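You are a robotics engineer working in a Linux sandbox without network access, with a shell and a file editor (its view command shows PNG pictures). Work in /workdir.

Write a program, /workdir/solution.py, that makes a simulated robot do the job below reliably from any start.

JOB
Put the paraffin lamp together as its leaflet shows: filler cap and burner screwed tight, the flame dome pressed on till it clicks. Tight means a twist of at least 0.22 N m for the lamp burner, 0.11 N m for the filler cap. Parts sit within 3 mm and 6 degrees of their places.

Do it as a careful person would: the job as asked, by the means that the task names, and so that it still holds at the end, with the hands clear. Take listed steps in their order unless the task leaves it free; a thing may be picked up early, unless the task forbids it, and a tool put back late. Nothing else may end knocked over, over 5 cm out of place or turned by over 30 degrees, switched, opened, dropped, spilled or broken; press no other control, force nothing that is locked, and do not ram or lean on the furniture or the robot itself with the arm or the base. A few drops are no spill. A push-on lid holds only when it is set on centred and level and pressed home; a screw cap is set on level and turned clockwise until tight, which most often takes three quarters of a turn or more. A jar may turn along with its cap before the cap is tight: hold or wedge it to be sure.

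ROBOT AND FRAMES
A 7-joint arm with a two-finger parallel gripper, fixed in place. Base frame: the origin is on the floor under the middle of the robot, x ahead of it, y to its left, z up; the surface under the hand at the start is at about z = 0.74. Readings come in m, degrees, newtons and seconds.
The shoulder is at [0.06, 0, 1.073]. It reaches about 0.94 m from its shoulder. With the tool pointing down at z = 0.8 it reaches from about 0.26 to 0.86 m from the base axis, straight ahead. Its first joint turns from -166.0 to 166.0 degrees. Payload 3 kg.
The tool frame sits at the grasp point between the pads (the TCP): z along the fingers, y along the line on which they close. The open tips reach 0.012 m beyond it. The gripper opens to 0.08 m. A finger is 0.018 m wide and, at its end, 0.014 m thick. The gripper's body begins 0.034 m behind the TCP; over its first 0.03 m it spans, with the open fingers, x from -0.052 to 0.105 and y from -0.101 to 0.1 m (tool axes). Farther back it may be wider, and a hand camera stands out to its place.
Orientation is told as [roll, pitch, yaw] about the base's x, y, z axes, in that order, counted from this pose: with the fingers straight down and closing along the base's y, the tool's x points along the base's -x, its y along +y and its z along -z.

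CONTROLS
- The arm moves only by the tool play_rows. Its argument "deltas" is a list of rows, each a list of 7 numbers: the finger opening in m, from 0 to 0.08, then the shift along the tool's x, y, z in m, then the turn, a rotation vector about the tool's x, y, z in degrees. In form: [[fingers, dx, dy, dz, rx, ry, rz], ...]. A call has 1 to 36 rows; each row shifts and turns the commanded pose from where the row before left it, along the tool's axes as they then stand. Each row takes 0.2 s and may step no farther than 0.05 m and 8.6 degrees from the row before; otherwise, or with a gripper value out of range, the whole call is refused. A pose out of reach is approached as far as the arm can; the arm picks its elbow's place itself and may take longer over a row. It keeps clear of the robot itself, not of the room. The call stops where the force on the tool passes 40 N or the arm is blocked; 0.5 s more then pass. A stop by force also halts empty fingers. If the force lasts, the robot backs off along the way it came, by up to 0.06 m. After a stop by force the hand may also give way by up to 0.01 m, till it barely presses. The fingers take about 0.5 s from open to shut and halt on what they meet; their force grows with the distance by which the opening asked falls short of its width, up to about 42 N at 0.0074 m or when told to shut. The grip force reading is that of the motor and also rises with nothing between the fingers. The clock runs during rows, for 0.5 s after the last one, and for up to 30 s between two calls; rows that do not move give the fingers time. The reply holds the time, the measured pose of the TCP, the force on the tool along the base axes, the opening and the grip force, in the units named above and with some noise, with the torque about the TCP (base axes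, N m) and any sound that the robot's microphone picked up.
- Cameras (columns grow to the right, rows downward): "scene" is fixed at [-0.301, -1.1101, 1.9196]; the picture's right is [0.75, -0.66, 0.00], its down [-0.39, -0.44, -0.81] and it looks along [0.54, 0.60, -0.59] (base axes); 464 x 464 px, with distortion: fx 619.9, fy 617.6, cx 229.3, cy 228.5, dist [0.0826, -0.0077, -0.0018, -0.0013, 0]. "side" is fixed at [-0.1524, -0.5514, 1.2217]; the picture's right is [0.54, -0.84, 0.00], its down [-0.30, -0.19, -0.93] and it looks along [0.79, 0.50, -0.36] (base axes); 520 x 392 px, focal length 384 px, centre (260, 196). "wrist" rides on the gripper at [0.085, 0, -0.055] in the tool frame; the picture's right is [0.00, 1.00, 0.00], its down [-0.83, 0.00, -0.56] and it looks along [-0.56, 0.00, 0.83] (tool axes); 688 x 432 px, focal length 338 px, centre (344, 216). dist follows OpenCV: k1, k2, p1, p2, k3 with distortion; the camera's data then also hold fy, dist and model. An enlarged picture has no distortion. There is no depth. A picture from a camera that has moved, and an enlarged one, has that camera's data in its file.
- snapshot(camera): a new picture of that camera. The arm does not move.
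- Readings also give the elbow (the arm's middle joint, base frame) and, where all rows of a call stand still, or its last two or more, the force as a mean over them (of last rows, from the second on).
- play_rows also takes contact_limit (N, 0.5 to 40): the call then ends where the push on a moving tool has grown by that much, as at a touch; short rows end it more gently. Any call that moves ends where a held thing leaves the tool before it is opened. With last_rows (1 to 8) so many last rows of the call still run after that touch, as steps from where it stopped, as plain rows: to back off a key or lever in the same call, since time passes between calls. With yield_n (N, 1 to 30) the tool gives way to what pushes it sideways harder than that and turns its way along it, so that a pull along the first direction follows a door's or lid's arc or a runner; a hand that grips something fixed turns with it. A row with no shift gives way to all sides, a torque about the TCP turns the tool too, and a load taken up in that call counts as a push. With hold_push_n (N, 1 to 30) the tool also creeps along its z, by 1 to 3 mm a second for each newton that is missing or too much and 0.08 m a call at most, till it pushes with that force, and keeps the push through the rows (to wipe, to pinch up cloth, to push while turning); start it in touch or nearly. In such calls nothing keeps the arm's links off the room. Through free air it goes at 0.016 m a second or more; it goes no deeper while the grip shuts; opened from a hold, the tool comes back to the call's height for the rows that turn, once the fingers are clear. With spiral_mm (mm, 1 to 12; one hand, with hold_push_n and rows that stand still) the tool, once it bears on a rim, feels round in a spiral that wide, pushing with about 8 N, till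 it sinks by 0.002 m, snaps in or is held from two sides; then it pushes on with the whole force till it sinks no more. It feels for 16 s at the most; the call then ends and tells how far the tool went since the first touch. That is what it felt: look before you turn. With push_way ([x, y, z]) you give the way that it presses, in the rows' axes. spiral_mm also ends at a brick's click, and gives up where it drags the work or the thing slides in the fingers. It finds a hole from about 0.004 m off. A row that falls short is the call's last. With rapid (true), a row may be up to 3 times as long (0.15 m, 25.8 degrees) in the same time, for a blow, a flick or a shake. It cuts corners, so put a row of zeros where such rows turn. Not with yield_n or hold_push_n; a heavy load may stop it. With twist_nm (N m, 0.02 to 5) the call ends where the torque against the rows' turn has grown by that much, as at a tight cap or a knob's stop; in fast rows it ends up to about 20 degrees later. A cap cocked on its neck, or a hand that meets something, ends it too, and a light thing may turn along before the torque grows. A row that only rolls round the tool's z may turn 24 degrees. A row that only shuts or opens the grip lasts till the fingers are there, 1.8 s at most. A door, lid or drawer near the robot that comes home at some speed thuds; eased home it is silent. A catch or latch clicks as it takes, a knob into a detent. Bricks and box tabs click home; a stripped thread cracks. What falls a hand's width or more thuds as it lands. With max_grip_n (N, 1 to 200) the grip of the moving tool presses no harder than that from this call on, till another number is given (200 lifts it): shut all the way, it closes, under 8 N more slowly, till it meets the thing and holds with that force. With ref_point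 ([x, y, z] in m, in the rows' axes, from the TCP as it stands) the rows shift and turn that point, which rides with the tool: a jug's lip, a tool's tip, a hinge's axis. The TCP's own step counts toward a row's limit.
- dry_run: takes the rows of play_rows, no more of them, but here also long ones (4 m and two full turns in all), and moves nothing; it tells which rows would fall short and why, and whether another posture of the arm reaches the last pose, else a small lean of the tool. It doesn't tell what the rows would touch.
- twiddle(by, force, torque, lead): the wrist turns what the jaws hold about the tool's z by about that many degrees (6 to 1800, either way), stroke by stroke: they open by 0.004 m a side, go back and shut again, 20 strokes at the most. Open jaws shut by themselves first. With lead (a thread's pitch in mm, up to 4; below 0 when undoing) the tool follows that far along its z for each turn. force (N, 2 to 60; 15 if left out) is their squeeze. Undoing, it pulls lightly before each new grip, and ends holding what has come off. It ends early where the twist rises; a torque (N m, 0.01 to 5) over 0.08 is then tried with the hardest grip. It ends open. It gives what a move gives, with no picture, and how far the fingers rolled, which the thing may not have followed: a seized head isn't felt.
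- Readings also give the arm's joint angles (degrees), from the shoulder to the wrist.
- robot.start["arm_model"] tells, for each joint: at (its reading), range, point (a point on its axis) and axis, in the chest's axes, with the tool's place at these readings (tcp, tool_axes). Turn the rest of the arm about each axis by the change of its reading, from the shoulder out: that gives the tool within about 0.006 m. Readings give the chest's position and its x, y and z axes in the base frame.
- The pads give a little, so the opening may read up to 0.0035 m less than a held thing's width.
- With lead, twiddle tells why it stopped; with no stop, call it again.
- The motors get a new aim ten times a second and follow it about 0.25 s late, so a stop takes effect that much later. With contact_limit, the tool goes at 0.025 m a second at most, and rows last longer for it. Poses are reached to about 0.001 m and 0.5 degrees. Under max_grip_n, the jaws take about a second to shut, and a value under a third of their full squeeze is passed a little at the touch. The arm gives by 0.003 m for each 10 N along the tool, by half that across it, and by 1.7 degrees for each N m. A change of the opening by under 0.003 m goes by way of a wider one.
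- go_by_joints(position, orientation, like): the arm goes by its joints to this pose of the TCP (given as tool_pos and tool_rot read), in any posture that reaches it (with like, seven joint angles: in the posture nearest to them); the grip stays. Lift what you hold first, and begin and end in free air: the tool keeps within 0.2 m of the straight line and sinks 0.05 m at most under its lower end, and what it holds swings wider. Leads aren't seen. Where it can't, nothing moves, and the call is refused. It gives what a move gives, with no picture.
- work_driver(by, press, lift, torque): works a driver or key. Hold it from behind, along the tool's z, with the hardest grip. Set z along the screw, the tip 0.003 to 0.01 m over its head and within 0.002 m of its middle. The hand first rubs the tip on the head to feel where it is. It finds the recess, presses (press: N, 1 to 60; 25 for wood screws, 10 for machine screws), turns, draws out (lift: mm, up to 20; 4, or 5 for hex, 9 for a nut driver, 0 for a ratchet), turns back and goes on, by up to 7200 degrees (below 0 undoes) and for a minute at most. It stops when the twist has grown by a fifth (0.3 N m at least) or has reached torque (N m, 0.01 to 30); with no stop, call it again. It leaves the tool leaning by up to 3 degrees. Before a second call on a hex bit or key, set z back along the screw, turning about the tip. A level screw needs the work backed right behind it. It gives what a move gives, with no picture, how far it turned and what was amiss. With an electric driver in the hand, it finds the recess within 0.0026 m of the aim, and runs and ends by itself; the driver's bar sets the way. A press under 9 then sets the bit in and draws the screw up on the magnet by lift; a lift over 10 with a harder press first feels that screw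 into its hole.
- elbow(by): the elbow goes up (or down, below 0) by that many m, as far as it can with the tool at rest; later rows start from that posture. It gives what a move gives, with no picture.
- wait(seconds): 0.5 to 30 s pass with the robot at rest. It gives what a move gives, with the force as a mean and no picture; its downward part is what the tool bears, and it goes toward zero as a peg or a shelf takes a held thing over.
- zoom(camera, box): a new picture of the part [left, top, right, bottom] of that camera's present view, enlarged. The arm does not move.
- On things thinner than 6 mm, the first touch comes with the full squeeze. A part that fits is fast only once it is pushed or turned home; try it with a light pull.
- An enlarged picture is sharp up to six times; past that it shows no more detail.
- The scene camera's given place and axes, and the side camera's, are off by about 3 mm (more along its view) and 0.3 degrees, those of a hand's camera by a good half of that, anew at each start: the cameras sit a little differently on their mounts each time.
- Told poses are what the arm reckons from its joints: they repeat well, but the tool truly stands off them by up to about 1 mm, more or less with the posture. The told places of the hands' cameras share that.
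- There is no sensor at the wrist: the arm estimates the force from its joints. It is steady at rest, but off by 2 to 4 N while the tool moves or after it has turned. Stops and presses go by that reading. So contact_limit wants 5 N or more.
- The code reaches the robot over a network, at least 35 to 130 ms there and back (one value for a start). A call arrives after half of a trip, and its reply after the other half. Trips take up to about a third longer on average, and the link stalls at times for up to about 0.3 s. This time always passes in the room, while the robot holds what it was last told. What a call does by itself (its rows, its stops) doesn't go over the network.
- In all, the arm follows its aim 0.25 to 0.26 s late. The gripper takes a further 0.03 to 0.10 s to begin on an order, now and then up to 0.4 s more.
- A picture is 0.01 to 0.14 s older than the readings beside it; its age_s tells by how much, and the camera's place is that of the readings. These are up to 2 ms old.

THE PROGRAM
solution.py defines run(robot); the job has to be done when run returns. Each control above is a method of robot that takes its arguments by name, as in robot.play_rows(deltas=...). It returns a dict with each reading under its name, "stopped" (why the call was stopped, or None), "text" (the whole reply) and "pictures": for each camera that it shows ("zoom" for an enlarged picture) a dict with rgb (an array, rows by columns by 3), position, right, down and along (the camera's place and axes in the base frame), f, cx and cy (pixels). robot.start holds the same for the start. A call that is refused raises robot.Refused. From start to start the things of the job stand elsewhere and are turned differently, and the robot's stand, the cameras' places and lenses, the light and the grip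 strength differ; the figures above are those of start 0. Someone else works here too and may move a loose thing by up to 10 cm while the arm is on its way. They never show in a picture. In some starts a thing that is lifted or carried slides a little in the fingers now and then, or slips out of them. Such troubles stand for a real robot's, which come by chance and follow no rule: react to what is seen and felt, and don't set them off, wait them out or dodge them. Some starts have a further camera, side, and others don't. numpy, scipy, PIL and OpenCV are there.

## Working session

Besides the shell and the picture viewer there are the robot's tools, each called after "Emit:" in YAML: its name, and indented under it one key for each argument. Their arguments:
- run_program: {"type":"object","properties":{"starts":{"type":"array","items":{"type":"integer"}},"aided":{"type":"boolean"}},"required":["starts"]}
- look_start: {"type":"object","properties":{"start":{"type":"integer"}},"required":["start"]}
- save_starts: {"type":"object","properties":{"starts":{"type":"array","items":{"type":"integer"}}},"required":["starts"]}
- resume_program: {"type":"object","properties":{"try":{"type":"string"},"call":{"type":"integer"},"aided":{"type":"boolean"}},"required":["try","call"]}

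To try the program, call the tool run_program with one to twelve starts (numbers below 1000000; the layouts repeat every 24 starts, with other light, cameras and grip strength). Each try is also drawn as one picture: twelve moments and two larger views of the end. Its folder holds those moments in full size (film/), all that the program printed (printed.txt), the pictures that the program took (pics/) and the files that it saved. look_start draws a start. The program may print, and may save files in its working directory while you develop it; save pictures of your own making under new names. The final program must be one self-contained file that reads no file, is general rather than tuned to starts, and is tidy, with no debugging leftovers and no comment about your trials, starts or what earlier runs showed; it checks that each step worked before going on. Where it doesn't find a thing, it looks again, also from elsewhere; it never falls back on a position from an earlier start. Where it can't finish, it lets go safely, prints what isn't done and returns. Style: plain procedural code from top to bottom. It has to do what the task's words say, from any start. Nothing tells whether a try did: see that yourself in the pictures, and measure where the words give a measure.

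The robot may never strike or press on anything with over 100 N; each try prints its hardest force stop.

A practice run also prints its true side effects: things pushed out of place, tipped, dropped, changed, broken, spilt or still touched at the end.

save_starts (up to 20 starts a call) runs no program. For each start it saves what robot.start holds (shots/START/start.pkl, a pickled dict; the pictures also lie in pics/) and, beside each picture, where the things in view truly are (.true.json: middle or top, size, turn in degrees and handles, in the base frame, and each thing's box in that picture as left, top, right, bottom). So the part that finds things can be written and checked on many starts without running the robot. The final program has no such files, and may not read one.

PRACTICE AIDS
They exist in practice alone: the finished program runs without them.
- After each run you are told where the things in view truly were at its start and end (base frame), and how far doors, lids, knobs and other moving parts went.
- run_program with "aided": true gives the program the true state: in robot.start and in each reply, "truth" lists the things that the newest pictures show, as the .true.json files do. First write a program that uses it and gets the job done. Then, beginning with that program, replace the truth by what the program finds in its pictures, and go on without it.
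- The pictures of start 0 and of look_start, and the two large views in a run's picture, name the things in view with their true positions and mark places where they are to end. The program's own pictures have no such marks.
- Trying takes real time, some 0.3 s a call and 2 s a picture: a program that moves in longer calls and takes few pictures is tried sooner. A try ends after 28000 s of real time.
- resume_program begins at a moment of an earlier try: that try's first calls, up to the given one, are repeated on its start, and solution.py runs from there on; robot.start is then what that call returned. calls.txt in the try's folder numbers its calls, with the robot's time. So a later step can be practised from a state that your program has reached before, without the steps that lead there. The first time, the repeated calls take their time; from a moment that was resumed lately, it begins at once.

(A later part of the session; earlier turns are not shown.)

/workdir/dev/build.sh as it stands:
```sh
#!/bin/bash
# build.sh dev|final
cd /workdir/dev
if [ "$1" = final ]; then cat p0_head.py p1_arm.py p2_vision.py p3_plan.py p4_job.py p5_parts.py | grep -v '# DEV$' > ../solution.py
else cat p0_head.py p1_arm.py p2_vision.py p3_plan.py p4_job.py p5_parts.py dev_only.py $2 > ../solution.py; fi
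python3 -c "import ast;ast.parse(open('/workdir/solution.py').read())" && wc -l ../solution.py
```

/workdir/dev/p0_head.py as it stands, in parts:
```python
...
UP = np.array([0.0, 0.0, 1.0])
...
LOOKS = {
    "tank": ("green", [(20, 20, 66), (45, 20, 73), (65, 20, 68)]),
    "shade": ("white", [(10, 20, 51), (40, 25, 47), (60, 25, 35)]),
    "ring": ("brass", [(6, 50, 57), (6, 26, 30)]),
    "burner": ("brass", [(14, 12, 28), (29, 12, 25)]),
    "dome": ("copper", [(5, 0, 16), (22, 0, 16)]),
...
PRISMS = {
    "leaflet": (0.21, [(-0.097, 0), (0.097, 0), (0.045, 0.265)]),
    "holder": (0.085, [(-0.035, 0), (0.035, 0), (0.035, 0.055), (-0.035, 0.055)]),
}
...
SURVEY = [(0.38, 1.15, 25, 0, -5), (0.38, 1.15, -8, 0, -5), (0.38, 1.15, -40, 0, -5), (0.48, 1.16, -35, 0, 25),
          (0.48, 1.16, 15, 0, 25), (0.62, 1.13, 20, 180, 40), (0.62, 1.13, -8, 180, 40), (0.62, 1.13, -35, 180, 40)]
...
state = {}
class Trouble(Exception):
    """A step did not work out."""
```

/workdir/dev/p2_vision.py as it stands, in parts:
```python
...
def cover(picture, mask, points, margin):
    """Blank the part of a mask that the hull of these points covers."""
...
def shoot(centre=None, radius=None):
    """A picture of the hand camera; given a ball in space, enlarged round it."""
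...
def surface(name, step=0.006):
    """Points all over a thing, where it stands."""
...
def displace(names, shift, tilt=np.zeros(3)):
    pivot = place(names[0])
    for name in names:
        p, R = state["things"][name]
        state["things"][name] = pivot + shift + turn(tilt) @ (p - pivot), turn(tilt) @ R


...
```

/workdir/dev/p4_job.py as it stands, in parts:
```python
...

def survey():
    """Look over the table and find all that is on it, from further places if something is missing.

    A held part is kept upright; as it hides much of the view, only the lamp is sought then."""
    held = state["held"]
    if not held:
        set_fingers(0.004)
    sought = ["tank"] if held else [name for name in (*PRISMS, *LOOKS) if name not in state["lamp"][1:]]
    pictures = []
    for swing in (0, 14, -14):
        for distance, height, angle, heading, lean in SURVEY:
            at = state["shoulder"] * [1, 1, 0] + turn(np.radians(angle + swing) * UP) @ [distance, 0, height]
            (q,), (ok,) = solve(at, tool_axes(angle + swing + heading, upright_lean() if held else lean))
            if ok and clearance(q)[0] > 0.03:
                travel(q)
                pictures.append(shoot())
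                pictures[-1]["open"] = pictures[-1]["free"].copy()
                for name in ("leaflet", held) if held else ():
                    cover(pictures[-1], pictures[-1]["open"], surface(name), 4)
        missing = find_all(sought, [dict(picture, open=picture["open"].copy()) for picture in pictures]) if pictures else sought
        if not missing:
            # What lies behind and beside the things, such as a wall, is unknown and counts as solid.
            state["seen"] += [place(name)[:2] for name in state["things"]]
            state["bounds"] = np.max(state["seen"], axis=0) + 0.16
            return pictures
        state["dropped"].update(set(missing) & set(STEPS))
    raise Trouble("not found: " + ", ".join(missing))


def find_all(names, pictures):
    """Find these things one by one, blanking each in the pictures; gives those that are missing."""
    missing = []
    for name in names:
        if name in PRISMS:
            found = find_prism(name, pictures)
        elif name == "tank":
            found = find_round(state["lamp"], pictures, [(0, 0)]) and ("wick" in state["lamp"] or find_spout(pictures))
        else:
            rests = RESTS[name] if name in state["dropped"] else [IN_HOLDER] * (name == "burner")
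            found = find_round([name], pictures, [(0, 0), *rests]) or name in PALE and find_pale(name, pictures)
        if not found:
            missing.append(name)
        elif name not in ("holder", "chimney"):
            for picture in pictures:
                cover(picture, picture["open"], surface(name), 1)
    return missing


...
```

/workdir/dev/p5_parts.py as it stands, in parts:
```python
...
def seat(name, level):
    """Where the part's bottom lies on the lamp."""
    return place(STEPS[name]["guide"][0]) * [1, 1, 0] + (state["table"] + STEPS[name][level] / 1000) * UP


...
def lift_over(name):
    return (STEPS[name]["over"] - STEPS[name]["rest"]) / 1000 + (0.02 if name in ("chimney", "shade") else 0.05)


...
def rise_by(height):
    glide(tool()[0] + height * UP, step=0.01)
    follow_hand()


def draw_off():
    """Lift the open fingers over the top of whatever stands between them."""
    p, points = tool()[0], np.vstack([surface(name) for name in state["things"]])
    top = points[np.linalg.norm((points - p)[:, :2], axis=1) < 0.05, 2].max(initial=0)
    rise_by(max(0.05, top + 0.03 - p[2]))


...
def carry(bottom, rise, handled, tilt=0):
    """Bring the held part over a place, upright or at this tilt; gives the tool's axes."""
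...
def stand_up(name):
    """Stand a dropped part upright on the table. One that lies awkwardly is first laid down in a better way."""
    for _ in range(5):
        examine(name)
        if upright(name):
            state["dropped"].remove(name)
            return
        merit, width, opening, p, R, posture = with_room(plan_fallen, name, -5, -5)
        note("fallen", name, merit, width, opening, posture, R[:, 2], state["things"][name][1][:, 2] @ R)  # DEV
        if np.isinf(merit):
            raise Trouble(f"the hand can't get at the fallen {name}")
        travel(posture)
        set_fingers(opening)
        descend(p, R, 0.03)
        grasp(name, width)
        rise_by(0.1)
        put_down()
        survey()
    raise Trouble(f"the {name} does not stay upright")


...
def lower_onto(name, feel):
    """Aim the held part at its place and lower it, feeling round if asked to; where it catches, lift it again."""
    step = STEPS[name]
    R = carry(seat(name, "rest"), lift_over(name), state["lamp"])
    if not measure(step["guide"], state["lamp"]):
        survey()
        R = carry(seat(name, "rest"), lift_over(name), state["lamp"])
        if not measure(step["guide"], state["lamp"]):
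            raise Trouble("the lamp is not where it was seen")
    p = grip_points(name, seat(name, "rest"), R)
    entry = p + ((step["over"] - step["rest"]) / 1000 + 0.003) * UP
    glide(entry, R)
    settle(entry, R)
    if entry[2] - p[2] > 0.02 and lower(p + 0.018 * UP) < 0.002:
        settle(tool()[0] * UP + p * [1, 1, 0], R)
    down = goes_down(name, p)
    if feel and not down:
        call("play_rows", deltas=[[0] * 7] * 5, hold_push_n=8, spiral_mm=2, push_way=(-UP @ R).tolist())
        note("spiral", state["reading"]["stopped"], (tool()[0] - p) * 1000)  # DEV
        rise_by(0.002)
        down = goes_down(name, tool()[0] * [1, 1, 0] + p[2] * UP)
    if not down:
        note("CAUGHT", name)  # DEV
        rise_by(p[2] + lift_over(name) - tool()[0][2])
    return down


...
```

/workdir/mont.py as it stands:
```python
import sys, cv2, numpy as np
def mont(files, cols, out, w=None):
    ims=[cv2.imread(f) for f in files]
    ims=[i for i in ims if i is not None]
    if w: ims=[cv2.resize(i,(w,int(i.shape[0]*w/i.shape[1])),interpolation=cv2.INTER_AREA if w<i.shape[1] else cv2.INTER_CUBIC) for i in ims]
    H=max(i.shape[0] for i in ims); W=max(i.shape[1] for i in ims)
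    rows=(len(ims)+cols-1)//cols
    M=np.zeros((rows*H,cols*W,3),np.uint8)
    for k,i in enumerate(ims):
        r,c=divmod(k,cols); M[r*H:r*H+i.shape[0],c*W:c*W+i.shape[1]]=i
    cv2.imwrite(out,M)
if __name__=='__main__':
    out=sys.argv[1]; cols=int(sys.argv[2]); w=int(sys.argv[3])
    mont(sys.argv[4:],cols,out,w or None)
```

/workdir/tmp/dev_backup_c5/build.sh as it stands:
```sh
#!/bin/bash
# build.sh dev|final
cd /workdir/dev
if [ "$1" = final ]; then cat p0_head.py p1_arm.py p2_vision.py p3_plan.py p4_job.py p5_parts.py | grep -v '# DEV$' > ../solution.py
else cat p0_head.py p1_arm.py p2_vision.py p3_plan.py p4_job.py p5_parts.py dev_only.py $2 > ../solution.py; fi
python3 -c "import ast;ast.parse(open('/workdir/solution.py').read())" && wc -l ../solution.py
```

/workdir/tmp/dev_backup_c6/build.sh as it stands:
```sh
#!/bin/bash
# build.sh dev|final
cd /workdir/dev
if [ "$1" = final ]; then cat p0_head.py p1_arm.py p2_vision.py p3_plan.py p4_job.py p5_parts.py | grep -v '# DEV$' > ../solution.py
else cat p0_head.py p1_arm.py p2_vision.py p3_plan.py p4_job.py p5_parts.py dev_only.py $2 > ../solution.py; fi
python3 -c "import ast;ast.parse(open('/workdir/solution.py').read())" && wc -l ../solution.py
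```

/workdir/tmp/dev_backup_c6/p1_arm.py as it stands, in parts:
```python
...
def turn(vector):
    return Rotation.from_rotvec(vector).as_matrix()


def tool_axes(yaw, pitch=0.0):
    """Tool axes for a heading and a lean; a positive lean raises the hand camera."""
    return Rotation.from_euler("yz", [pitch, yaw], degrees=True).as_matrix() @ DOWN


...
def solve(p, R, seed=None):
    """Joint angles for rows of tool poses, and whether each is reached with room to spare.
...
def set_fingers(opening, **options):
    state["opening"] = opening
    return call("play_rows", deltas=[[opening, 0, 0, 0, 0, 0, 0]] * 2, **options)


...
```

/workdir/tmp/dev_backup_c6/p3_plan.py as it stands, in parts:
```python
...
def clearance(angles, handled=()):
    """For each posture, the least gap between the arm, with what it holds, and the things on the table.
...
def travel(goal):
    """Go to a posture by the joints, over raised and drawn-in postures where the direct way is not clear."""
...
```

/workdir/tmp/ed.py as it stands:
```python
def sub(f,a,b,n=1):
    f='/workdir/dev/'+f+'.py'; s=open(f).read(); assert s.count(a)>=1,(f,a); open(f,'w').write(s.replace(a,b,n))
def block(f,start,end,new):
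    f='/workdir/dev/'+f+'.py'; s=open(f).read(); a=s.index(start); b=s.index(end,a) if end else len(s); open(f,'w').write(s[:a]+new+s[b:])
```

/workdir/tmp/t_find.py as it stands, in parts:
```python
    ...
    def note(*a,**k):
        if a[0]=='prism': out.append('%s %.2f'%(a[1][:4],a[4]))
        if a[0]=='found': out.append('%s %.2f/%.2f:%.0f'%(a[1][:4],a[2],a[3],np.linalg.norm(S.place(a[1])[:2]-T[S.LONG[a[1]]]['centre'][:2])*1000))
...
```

```bash
cd /workdir; grep -h -E "slide|holder|STOP|CAUGHT|TROUBLE|measure \((chim|shade|ring|spout|neck)|inhand (chim|shade)" runs/053_start2[46]/log.txt | cut -c1-130; grep -h -A1 -B1 "TROUBLE" runs/053_start24/log.txt | cut -c1-130;  grep -h "found ring" runs/053_start24/log.txt
```

```text
20 t27 prism holder [0.514 -0.264 0.74] 297 0.655
37 t66 prism holder [0.514 -0.264 0.74] 297 0.655
37 t66 holder after err[-1.  1.]
37 t66 slide cap -16.8 -16 tank [-0.04 0 0] 16
54 t106 after slide tank err[-1.1  0.9]
54 t106 slide cap -11.6 -10.8 holder [-0.028 0.028 0] 8
73 t138 after slide holder err[0.7 0.3]
99 t171 measure (spout) 0.686 0.847 [6.6 -1.4 0]  fit04
188 t319 measure (neck) 0.566 0.605 [-5.2 0.6 0] err[-0.8 -0.2] fit11
225 t365 measure (neck wick) 0.698 0.676 [0.399 0.008 0] err[-0.4 -0.2] fit16
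330 t532 measure (ring) 0.0136 0.0351 [-8.1 7.8 0] err[-62.1  80.8] fit26
330 t532 TROUBLE the ring is not where it was seen
351 t562 prism holder [0.482 -0.236 0.74] 297 0.668
357 t577 measure (ring) 0.803 0.44 [-0.338 -0.595 0] err[ 0.2 -0.1] fit27
386 t609 measure (ring) 0.798 0.575 [0.031 0.278 0] err[-0.4 -0.5] fit31
394 t618 measure (chimney) 0.591 0.736 [0.383 -0.007 0] err[-0.6 -0.5] fit32
406 t630 inhand chimney 0.651 1 [0.655 0.048 -0.333] [-0.094 0.204 -0.044] fit33
414 t639 inhand chimney 0.663 1 [0.862 -0.319 -0.568] [-0.111 0.095 -0.051] fit34
428 t654 measure (chimney) 0.536 0.527 [-0.858 -0.204 0] err[-0.3  0.3] fit36
437 t665 measure (shade) 0.765 0.478 [-0.041 0.253 0] err[-0.5  0.8] fit37
449 t678 inhand shade 0.891 1 [0.599 0.266 -0.488] [-0.018 0.164 -0.033] fit38
454 t684 inhand shade 0.789 1 [0.707 -0.128 0.203] [-0.052 -0.008 -0.098] fit39
455 t684 measure (ring burner chimney) 0.779 0.562 [0.094 0.426 0] err[-0.3  0.2] fit40
465 t708 measure (shade) 0.75 0.491 [0.41 0.317 0] err[-0.9  0.5] fit41
20 t27 prism holder [0.526 -0.288 0.74] 273 0.548
40 t80 prism holder [0.526 -0.288 0.74] 276 0.551
58 t129 prism holder [0.53 -0.288 0.74] 273 0.571
58 t129 holder after err[1. 1.]
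58 t129 slide cap -13.3 -12.5 tank [-0.04 0 0] 15
75 t179 after slide tank err[-7.4  0.9]
75 t179 slide cap -12.1 -11.3 holder [-0.028 0.028 0] 7
90 t205 after slide holder err[-1.3 -0.7]
103 t223 measure (chimney) 0.215 0.248 [0.073 0.176 0] err[-0.4  0.7] fit01
115 t235 inhand chimney 0.0794 1 [-0.773 -0.113 -0.418] [0.675 -0.008 0.002] fit02
122 t243 inhand chimney 0.117 1 [-0.342 0.814 0.026] [0.392 -0.009 -0] fit03
152 t279 measure (spout) 0.641 0.757 [6.5 -8.1 0]  fit07
236 t421 measure (neck) 0.585 0.673 [0.9 7.5 0] err[-0.3  0.7] fit14
279 t470 measure (neck wick) 0.697 0.717 [-0.039 0.061 0] err[-0.4  0.8] fit19
401 t665 measure (ring) 0.805 0.53 [0.13 0.477 0] err[-0.9  0.5] fit32
435 t698 measure (ring) 0.776 0.625 [0.054 0.284 0] err[-0.6  2. ] fit36
439 t704 measure (chimney) 0.0815 0.114 [1.2 2.9 0] err[0.5 2.5] fit37
450 t715 inhand chimney 0.215 1 [1.3 0 -0] [0.197 0.234 0.054] fit38
458 t724 inhand chimney 0.352 1 [3.6 0.5 -0.4] [0.179 0.252 0.049] fit39
473 t740 measure (chimney) 0.302 0.186 [-1.6 0.8 0] err[-0.9  1.3] fit41
481 t748 measure (shade) 0.498 0.399 [2 0.1 0] err[1.  0.1] fit42
493 t759 inhand shade 0.776 1 [0.933 0.04 -0.658] [-0.056 -0.083 -0.103] fit43
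501 t768 inhand shade 0.501 30 [1.13 -0.554 0.09] [-0.153 0.017 -0.28] fit44
502 t768 measure (ring burner chimney) 0.666 0.505 [0.2 -1.4 0] err[-0.   0.4] fit45
517 t796 measure (shade) 0.548 0.189 [0.253 -0.431 0] err[-0.8 -0.1] fit46
330 t532 measure (ring) 0.0136 0.0351 [-8.1 7.8 0] err[-62.1  80.8] fit26
330 t532 TROUBLE the ring is not where it was seen
332 t537 travel 0.015 [0.047 0.047] (0 133 0)
20 t27 found ring 0.8 0.561 err[0. 0.] 4 [0 0 1]
351 t562 found ring 0.813 0.619 err[0.5 0.5] 5 [0 0 1]
```

```bash
cd /workdir/tmp; python3 - <<'E'
from ed import *
sub('p5_parts','''    set_fingers(opening)
    draw_off()
    return True
''','''    set_fingers(opening)
    draw_off()
    survey()
    return True
''')
E
cd ..; cat > dev/x.py <<'E'
_lower_onto, _measure, DONE = lower_onto, measure, set()
BAD = [0]
def lower_onto(name, feel):
    BAD[0] = 0
    if (name, feel) not in DONE:
        DONE.add((name, feel))
        if name in ('cap', 'burner', 'ring', 'shade') and not feel: displace(state['lamp'], np.array([-.05, .06, 0])); note('FAKE MOVE', name)
        if name in ('wick', 'chimney'): BAD[0] = .0025 if feel else .0035
    return _lower_onto(name, feel)
def measure(names, *a, **k):
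    ok = _measure(names, *a, **k)
    if BAD[0]: displace(state['lamp'], np.array([BAD[0], 0, 0])); note('FAKE ERR', BAD[0] * 1000); BAD[0] = 0
    return ok
E
dev/build.sh dev x.py
```

```text
1640 ../solution.py
```

Emit:
run_program:
  starts: [29]
  aided: true

```text
start 29: the program ran to its end; ended at 1150 s after 794 calls; force stops 0; side effects: pl shade was dropped, not set down; pl ring was dropped, not set down; picture: runs/054_start29/film.png
truly, at the start (base frame, m): lamp tank middle [0.673, 0.029, 0.78], turned 1.0 degrees; wick tube middle [0.57, -0.257, 0.78], turned 51.0 degrees; shade ring middle [0.472, 0.142, 0.746], turned 143.0 degrees; lamp chimney middle [0.686, 0.182, 0.807], turned 99.0 degrees; lamp shade middle [0.739, 0.387, 0.782], turned -171.0 degrees; filler cap middle [0.6, -0.091, 0.749], turned -82.0 degrees; lamp burner middle [0.687, -0.285, 0.799], turned -84.0 degrees; flame dome middle [0.53, -0.1, 0.757], turned 71.0 degrees; wooden wick holder middle [0.682, -0.245, 0.768], turned -84.0 degrees
truly, at the end (base frame, m): lamp tank middle [0.673, 0.029, 0.78], turned -1.0 degrees; wick tube middle [0.673, 0.029, 0.809], turned 79.0 degrees; shade ring middle [0.673, 0.029, 0.833], turned -45.0 degrees; lamp chimney middle [0.673, 0.029, 0.894], turned 89.0 degrees; lamp shade middle [0.674, 0.028, 0.871], turned 17.0 degrees; filler cap middle [0.728, 0.028, 0.816], turned 30.0 degrees; lamp burner middle [0.673, 0.029, 0.826], turned -38.0 degrees; flame dome middle [0.673, 0.029, 0.844], turned 81.0 degrees
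ring: the ring has slipped out of the fingers
chimney: the chimney sat 4.6 mm off its place
shade: the shade has slipped out of the fingers
The lamp is put together.
```

```bash
cd /workdir; grep -h -E "FAKE|STOP|CAUGHT|TROUBLE|found tank|spiral|placed|HEARD|measure \((spout|neck|burner|ring b)" runs/054_start29/log.txt | cut -c1-120
```

```text
20 t27 found tank 0.714 0.424 err[0. 0.] 4 [0 0 1]
61 t104 FAKE MOVE cap
70 t114 measure (spout) 0.0305 0.00845 [8.1 5.9 0]  fit04
87 t136 found tank 0.727 0.393 err[-1.   0.5] 5 [0 0 1]
94 t144 measure (spout) 0.647 0.821 [1.2 1.9 0]  fit06
103 t154 placed cap [-0.559 0.255 0] (30 1)
178 t288 measure (neck) 0.523 0.6 [-0 -2.8 0] err[ 0.1 -0.3] fit13
178 t288 FAKE ERR 3.5
187 t300 CAUGHT wick
195 t307 measure (neck) 0.569 0.615 [-3.5 0.5 0] err[0.  0.1] fit16
195 t307 FAKE ERR 2.5
209 t326 STOP play_rows stopped in row 5: it sank and bears again, or is held from two sides; the commanded pose is now 
209 t326 spiral stopped in row 5: it sank and bears again, or is held from two sides; the commanded pose is now the meas
214 t332 placed wick [-0.353 -0.789 0] (82 0)
223 t342 measure (burner) 0.607 0.627 [-0.561 -1.24 0] err[-0.1  0.3] fit19
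234 t354 FAKE MOVE burner
241 t360 measure (neck wick) 0.0412 0.0219 [-4.7 2 0] err[-52.2  62.2] fit22
259 t383 found tank 0.611 0.393 err[0.5 0.5] 5 [0 0 1]
266 t391 measure (neck wick) 0.634 0.556 [2.1 -0.2 0] err[2.6 0.3] fit24
279 t406 measure (burner) 0.615 0.53 [-2.5 0 0] err[0.1 0.4] fit25
279 t406 placed burner [-2.5 0 0] (338 1)
282 t410 measure (burner) 0.642 0.65 [0.579 -0.359 0] err[ 0.7 -0. ] fit26
328 t510 measure (burner) 0.572 0.586 [-0.519 0.355 0] err[0.2 0.3] fit27
333 t516 measure (burner) 0.637 0.584 [-0.629 0.083 0] err[-0.2  0.2] fit29
385 t575 measure (burner) 0.674 0.683 [1.04 -0.192 0] err[0.8 0. ] fit37
408 t614 measure (burner) 0.592 0.591 [-0.982 0.092 0] err[-0.2  0.1] fit38
435 t641 measure (burner) 0.663 0.577 [-0.094 0.008 0] err[-0.1  0.2] fit43
446 t653 HEARD snap play_rows
449 t656 placed dome [0.417 -0.12 0] (82 -1)
468 t676 FAKE MOVE ring
477 t684 measure (burner) 0.126 0.0596 [-6 0.7 0] err[-56.1  60.8] fit48
487 t699 STOP go_by_joints the held thing left the tool; the commanded pose is now the measured one
487 t699 HEARD thud go_by_joints
487 t699 TROUBLE the ring has slipped out of the fingers
506 t723 found tank 0.681 0.38 err[-0.5  0.5] 5 [0 0 1]
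547 t781 measure (burner) 0.408 0.32 [3.5 -0.4 0] err[ 0.9 -0. ] fit55
561 t805 placed ring [-1.3 0.5 0] (316 -1)
590 t833 measure (burner ring) 0.715 0.515 [-0.147 -0.478 0] err[ 0.8 -0.5] fit60
590 t833 FAKE ERR 3.5
605 t852 placed chimney [-4.5 0.9 0] (90 -1)
623 t871 TROUBLE the chimney sat 4.6 mm off its place
654 t912 found tank 0.629 0.245 err[2. 0.] 5 [0 0 1]
675 t943 measure (burner ring) 0.753 0.522 [1.7 -0.3 0] err[ 1.6 -0.5] fit68
681 t953 placed chimney [-0.749 0.732 0] (90 -1)
699 t976 FAKE MOVE shade
714 t988 measure (ring burner chimney) -0.0258 0.0894 [8 6.1 0] err[-41.7  66.1] fit74
720 t998 STOP go_by_joints the held thing left the tool; the commanded pose is now the measured one
720 t998 HEARD thud go_by_joints
720 t998 TROUBLE the shade has slipped out of the fingers
739 t1024 found tank 0.613 0.227 err[ 1.5 -0.5] 5 [0 0 1]
776 t1117 measure (ring burner chimney) 0.719 0.369 [2.1 -0.3 0] err[ 0.2 -0.4] fit81
791 t1144 placed shade [0.743 -0.082 0] (18 -1)
```

```bash
cd /workdir; sed -n '/FAKE MOVE ring/,/TROUBLE/p;/FAKE MOVE shade/,/TROUBLE/p' runs/054_start29/log.txt | cut -c1-120; sed -n '478,488p;715,721p' runs/054_start29/calls.txt | tr '\n' ';'; ls runs/054_start29/pics | grep -E "^(47[89]|48|71[5-9]|72[0-3])" | grep png | tr '\n' ' '; python3 mont.py tmp/o.png 3 460 $(ls runs/054_start29/pics/*_wrist.png | grep -E "/(47[89]|48[0-9]|71[5-9])_")
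```

```text
468 t676 FAKE MOVE ring
468 t676 travel 0.003 [0.026 0.047] (10 29 7)
476 t684 inhand ring 0.626 1 [0.058 -0.352 -0.865] [-0.256 0.071 0.002] fit47
477 t684 measure (burner) 0.126 0.0596 [-6 0.7 0] err[-56.1  60.8] fit48
477 t684 travel 0.015 [0.047 0.047] (0 180 0)
480 t690 travel 0.015 [0.047 0.047] (0 33 0)
482 t692 travel 0.015 [0.047 0.047] (0 32 0)
484 t694 travel 0.015 [0.047 0.047] (0 17 0)
486 t696 travel 0.015 [0.047 0.047] (0 51 0)
487 t699 STOP go_by_joints the held thing left the tool; the commanded pose is now the measured one
487 t699 HEARD thud go_by_joints
487 t699 TROUBLE the ring has slipped out of the fingers
699 t976 FAKE MOVE shade
699 t976 travel 0.000314 [0.033 0.035] (6 49 9)
707 t984 inhand shade 0.94 1 [-2.7 0.3 1.6] [-0.14 -0.083 -0.259] fit72
707 t984 travel 0.003 [0.031 0.035] (0 1 0)
713 t988 inhand shade 0.938 1 [0.599 -0.001 -0.4] [0.007 -0.059 0.013] fit73
714 t988 measure (ring burner chimney) -0.0258 0.0894 [8 6.1 0] err[-41.7  66.1] fit74
714 t988 travel 0.00219 [0.034 0.047] (0 84 0)
717 t993 travel 0.015 [0.047 0.047] (0 29 0)
719 t996 travel 0.015 [0.047 0.047] (0 33 0)
720 t998 STOP go_by_joints the held thing left the tool; the commanded pose is now the measured one
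720 t998 HEARD thud go_by_joints
720 t998 TROUBLE the shade has slipped out of the fingers
478 687.5 s go_by_joints;479 690.4 s go_by_joints;480 690.4 s snapshot;481 692.4 s go_by_joints;482 692.4 s snapshot;483 694.4 s go_by_joints;484 694.4 s snapshot;485 695.9 s go_by_joints;486 696.0 s snapshot;487 698.8 s go_by_joints;488 699.9 s play_rows;715 991.3 s go_by_joints;716 993.2 s go_by_joints;717 993.3 s snapshot;718 995.5 s go_by_joints;719 995.5 s snapshot;720 997.5 s go_by_joints;721 998.9 s play_rows;478_zoom.png 479_zoom.png 718_zoom.png Traceback (most recent call last):
  File "/workdir/mont.py", line 14, in <module>
    mont(sys.argv[4:],cols,out,w or None)
    ~~~~^^^^^^^^^^^^^^^^^^^^^^^^^^^^^^^^^
  File "/workdir/mont.py", line 6, in mont
    H=max(i.shape[0] for i in ims); W=max(i.shape[1] for i in ims)
ValueError: max() iterable argument is empty
```

View /workdir/tmp/o.png

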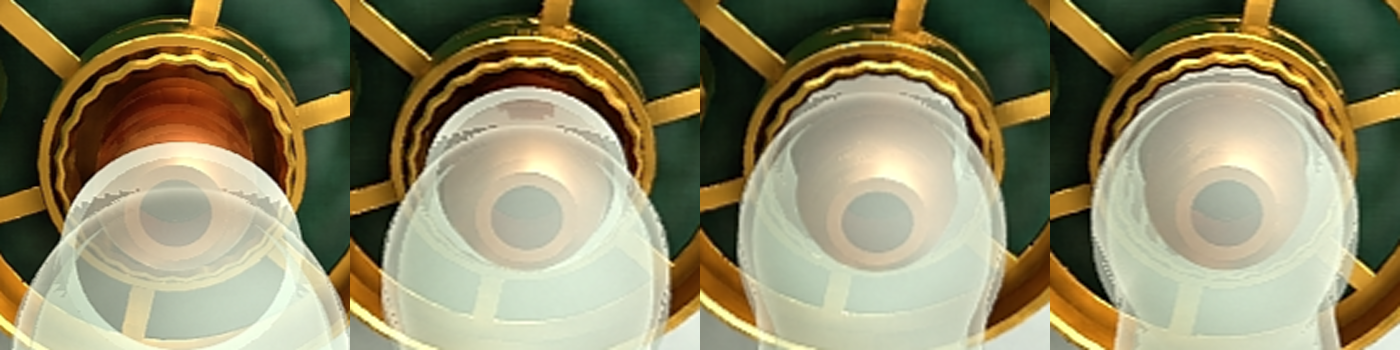

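```bash
cd /workdir; ls runs/054_start29/pics | grep png | awk -F_ '($1>476&&$1<496)||($1>712&&$1<730)' | tr '\n' ' '; python3 mont.py tmp/o.png 4 344 $(ls runs/054_start29/pics/*.png | awk -F/ '{split($NF,a,"_"); if((a[1]>479&&a[1]<494)||(a[1]>718&&a[1]<729))print}')
```

```text
478_zoom.png 479_zoom.png 494_zoom.png 718_zoom.png 726_zoom.png 727_zoom.png 
```

View /workdir/tmp/o.png

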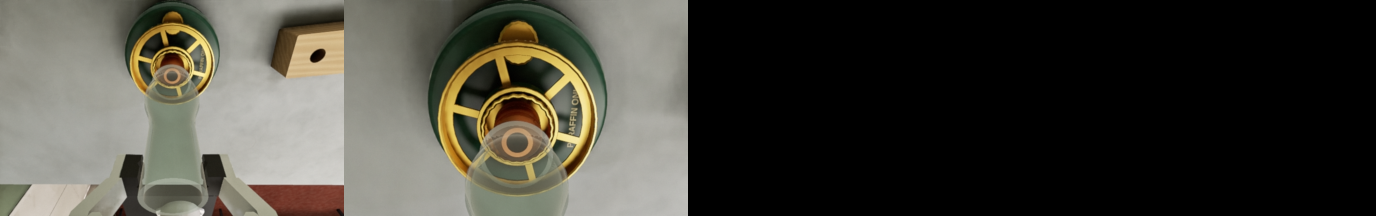

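```bash
cd /workdir; ls runs/054_start29/pics/*_wrist.png | xargs -n1 basename | cut -d_ -f1 | tr '\n' ' '; ls runs/054_start29/film; python3 mont.py tmp/o.png 4 344 $(ls runs/054_start29/pics/*_wrist.png | sed -n '26,31p;46,51p')
```

```text
000 005 007 009 012 014 019 022 024 088 091 093 095 097 101 103 106 278 280 282 285 287 290 292 294 526 528 530 532 539 542 544 546 551 553 689 691 693 695 697 701 703 705 770 772 780 782 784 786 790 792 00_0s.png
01_44s.png
02_90s.png
03_129s.png
04_190s.png
05_284s.png
06_351s.png
07_497s.png
08_680s.png
09_839s.png
10_983s.png
11_1150s.png
```

View /workdir/tmp/o.png

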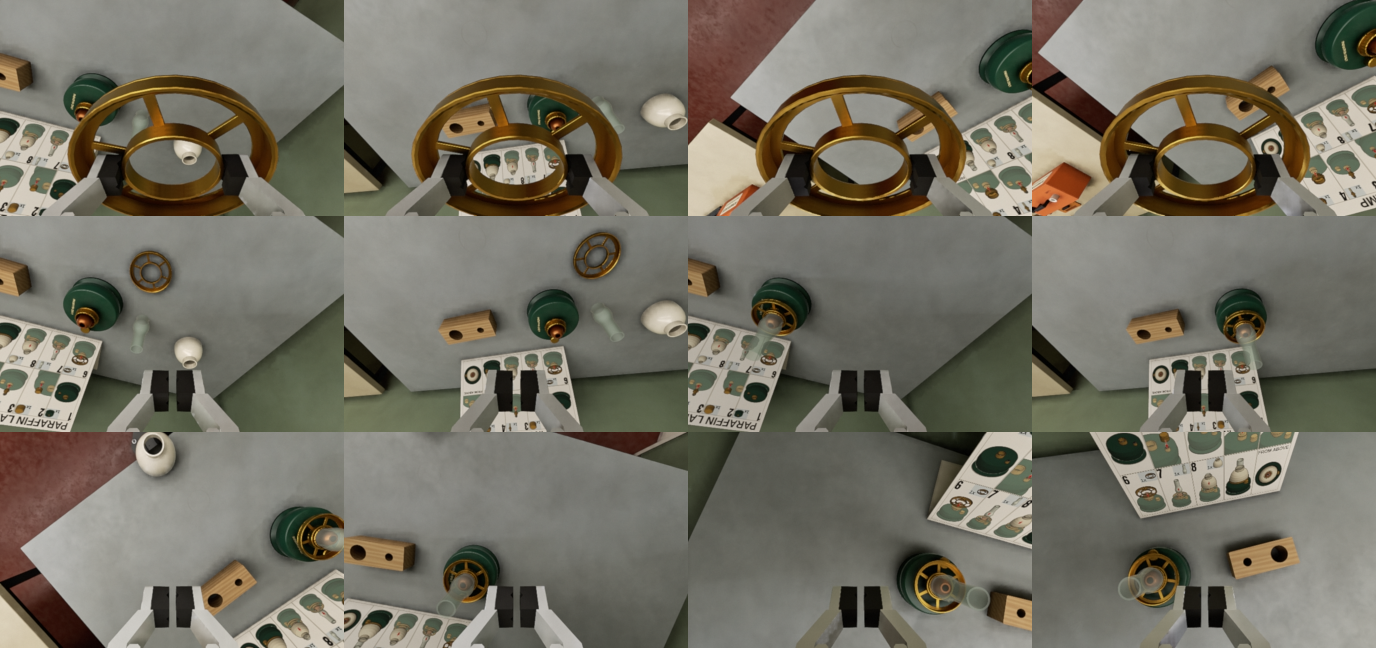

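```bash
cd /workdir/tmp; python3 - <<'E'
from ed import *
block('p4_job','def survey():','''        if not missing:''','''def survey():
    """Look over the table and find all that is on it, from further places if something is missing."""
    set_fingers(0.004)
    sought = [name for name in (*PRISMS, *LOOKS) if name not in state["lamp"][1:]]
    pictures = []
    for swing in (0, 14, -14):
        for distance, height, angle, heading, lean in SURVEY:
            at = state["shoulder"] * [1, 1, 0] + turn(np.radians(angle + swing) * UP) @ [distance, 0, height]
            (q,), (ok,) = solve(at, tool_axes(angle + swing + heading, lean))
            if ok and clearance(q)[0] > 0.03:
                travel(q)
                pictures.append(shoot())
        missing = find_all(sought, pictures) if pictures else sought
''')
block('p4_job','def find_all(names, pictures):','''    for name in names:''','''def find_lamp():
    """Find the lamp anew from just above where it stood, with a part in the hand; tells whether it showed."""
    rise_by(0.05)
    return not find_all(["tank"], [shoot()], ["leaflet", state["held"]])


def find_all(names, pictures, ignored=()):
    """Find these things one by one, blanking each in the pictures; gives those that are missing."""
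    missing = []
    for picture in pictures:
        picture["open"] = picture["free"].copy()
        for name in ignored:
            cover(picture, picture["open"], surface(name), 4)
''')
sub('p5_parts','''    R = carry(seat(name, "rest"), lift_over(name), state["lamp"])
    if not measure(step["guide"], state["lamp"]):
        survey()
        R = carry(seat(name, "rest"), lift_over(name), state["lamp"])
        if not measure(step["guide"], state["lamp"]):
            raise Trouble("the lamp is not where it was seen")
''','''    for again in (False, True):
        R = carry(seat(name, "rest"), lift_over(name), state["lamp"])
        if measure(step["guide"], state["lamp"]):
            break
        if again or not find_lamp():
            raise Trouble("the lamp is not where it was seen")
''')
E
cd ..; sed -n 1,60p dev/p4_job.py; cat > dev/x.py <<'E'
_lower_onto, DONE = lower_onto, set()
SH = dict(cap=(-.05,.06), wick=(.07,.02), burner=(-.02,-.08), dome=(.06,-.07), ring=(-.08,0), chimney=(0,.09), shade=(.03,-.05))
def lower_onto(name, feel):
    if name not in DONE:
        DONE.add(name); displace(state['lamp'], np.array([*SH[name], 0])); note('FAKE MOVE', name)
    return _lower_onto(name, feel)
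E
dev/build.sh dev x.py
```

```text
# ---------------------------------------------------------------- looking

def survey():
    """Look over the table and find all that is on it, from further places if something is missing."""
    set_fingers(0.004)
    sought = [name for name in (*PRISMS, *LOOKS) if name not in state["lamp"][1:]]
    pictures = []
    for swing in (0, 14, -14):
        for distance, height, angle, heading, lean in SURVEY:
            at = state["shoulder"] * [1, 1, 0] + turn(np.radians(angle + swing) * UP) @ [distance, 0, height]
            (q,), (ok,) = solve(at, tool_axes(angle + swing + heading, lean))
            if ok and clearance(q)[0] > 0.03:
                travel(q)
                pictures.append(shoot())
        missing = find_all(sought, pictures) if pictures else sought
        if not missing:
            # What lies behind and beside the things, such as a wall, is unknown and counts as solid.
            state["seen"] += [place(name)[:2] for name in state["things"]]
            state["bounds"] = np.max(state["seen"], axis=0) + 0.16
            return pictures
        state["dropped"].update(set(missing) & set(STEPS))
    raise Trouble("not found: " + ", ".join(missing))


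def find_lamp():
    """Find the lamp anew from just above where it stood, with a part in the hand; tells whether it showed."""
    rise_by(0.05)
    return not find_all(["tank"], [shoot()], ["leaflet", state["held"]])


def find_all(names, pictures, ignored=()):
    """Find these things one by one, blanking each in the pictures; gives those that are missing."""
    missing = []
    for picture in pictures:
        picture["open"] = picture["free"].copy()
        for name in ignored:
            cover(picture, picture["open"], surface(name), 4)
    for name in names:
        if name in PRISMS:
            found = find_prism(name, pictures)
        elif name == "tank":
            found = find_round(state["lamp"], pictures, [(0, 0)]) and ("wick" in state["lamp"] or find_spout(pictures))
        else:
            rests = RESTS[name] if name in state["dropped"] else [IN_HOLDER] * (name == "burner")
            found = find_round([name], pictures, [(0, 0), *rests]) or name in PALE and find_pale(name, pictures)
        if not found:
            missing.append(name)
        elif name not in ("holder", "chimney"):
            for picture in pictures:
                cover(picture, picture["open"], surface(name), 1)
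    return missing


def find_spout(pictures):
    """Find the filler spout, or the cap on it, as the patch of brass on the tank's top."""
    places = place("tank") + circle(0.055, 0, 360)
    points = places[:, None] + circle(0.005, 0.073, 12)
    brass = sum(sample(colour_map(picture, "brass") * picture["open"], project(picture, points)).mean(1) for picture in pictures)
1636 ../solution.py
```

Emit:
run_program:
  starts: [53]
  aided: true

```text
start 53: the program ran to its end; ended at 1176 s after 813 calls; force stops 0; side effects: none; picture: runs/055_start53/film.png
truly, at the start (base frame, m): lamp tank middle [0.673, 0.029, 0.78], turned 1.0 degrees; wick tube middle [0.57, -0.257, 0.78], turned 51.0 degrees; shade ring middle [0.472, 0.142, 0.746], turned 143.0 degrees; lamp chimney middle [0.686, 0.181, 0.807], turned 99.0 degrees; lamp shade middle [0.739, 0.387, 0.782], turned -171.0 degrees; filler cap middle [0.6, -0.091, 0.749], turned -82.0 degrees; lamp burner middle [0.687, -0.285, 0.799], turned -84.0 degrees; flame dome middle [0.53, -0.1, 0.757], turned 71.0 degrees
truly, at the end (base frame, m): lamp tank middle [0.673, 0.029, 0.78], turned -1.0 degrees; wick tube middle [0.673, 0.029, 0.809], turned 80.0 degrees; shade ring middle [0.672, 0.029, 0.833], turned 123.0 degrees; lamp chimney middle [0.672, 0.029, 0.894], turned 80.0 degrees; lamp shade middle [0.673, 0.029, 0.871], turned 149.0 degrees; filler cap middle [0.727, 0.029, 0.816], turned 156.0 degrees; lamp burner middle [0.673, 0.029, 0.826], turned -71.0 degrees; flame dome middle [0.673, 0.029, 0.844], turned 71.0 degrees
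dome: the lamp is not where it was seen
ring: the lamp is not where it was seen
chimney: the chimney sat 4.3 mm off its place
shade: the lamp is not where it was seen
The lamp is put together.
```

```bash
cd /workdir; grep -h -E "FAKE|STOP|CAUGHT|TROUBLE|found tank|spiral|placed|HEARD" runs/055_start53/log.txt | cut -c1-100
```

```text
20 t26 found tank 0.698 0.373 err[0.5 0.5] 4 [0 0 1]
55 t107 FAKE MOVE cap
66 t120 found tank 0.661 0.333 err[-0.5  0. ] 5 [0 0 1]
75 t130 placed cap [0.471 -0.386 0] (157 1)
148 t263 FAKE MOVE wick
158 t274 found tank 0.524 0.352 err[ 3. -1.] 5 [0 0 1]
173 t293 placed wick [-1 -0.244 0] (81 1)
194 t318 FAKE MOVE burner
203 t326 found tank 0.5 0.36 err[ 0.5 -3. ] 5 [0 0 1]
220 t345 placed burner [-0.116 0.916 0] (305 1)
361 t566 FAKE MOVE dome
369 t574 found tank 0.341 0.351 err[13.  -9.5] 5 [0 0 1]
376 t580 TROUBLE the lamp is not where it was seen
407 t624 found tank 0.641 0.391 err[-0.5  1. ] 5 [0 0 1]
437 t672 HEARD snap play_rows
440 t675 placed dome [0.45 0.1 0] (72 -1)
461 t698 FAKE MOVE ring
472 t710 found tank 0.319 0.216 err[-7.  -0.5] 5 [0 0 1]
472 t710 TROUBLE the lamp is not where it was seen
503 t755 found tank 0.657 0.387 err[-0.5  1. ] 5 [0 0 1]
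541 t812 placed ring [0.486 0.041 0] (124 -1)
560 t833 FAKE MOVE chimney
570 t842 found tank 0.328 0.355 err[12.  2.] 5 [0 0 1]
591 t864 placed chimney [-3.9 1.7 0] (80 -1)
611 t886 TROUBLE the chimney sat 4.3 mm off its place
641 t928 found tank 0.608 0.226 err[-0.5  0. ] 5 [0 0 1]
683 t984 placed chimney [-0.443 0.023 0] (81 -1)
705 t1010 FAKE MOVE shade
715 t1020 found tank 0.0942 0 err[ 17. -39.] 5 [0 0 1]
715 t1020 TROUBLE the lamp is not where it was seen
746 t1063 found tank 0.301 0.324 err[-13.   -2.5] 5 [0 0 1]
766 t1098 found tank 0.609 0.276 err[-1.  0.] 5 [0 0 1]
810 t1170 placed shade [0.682 0.246 0] (150 -1)
```

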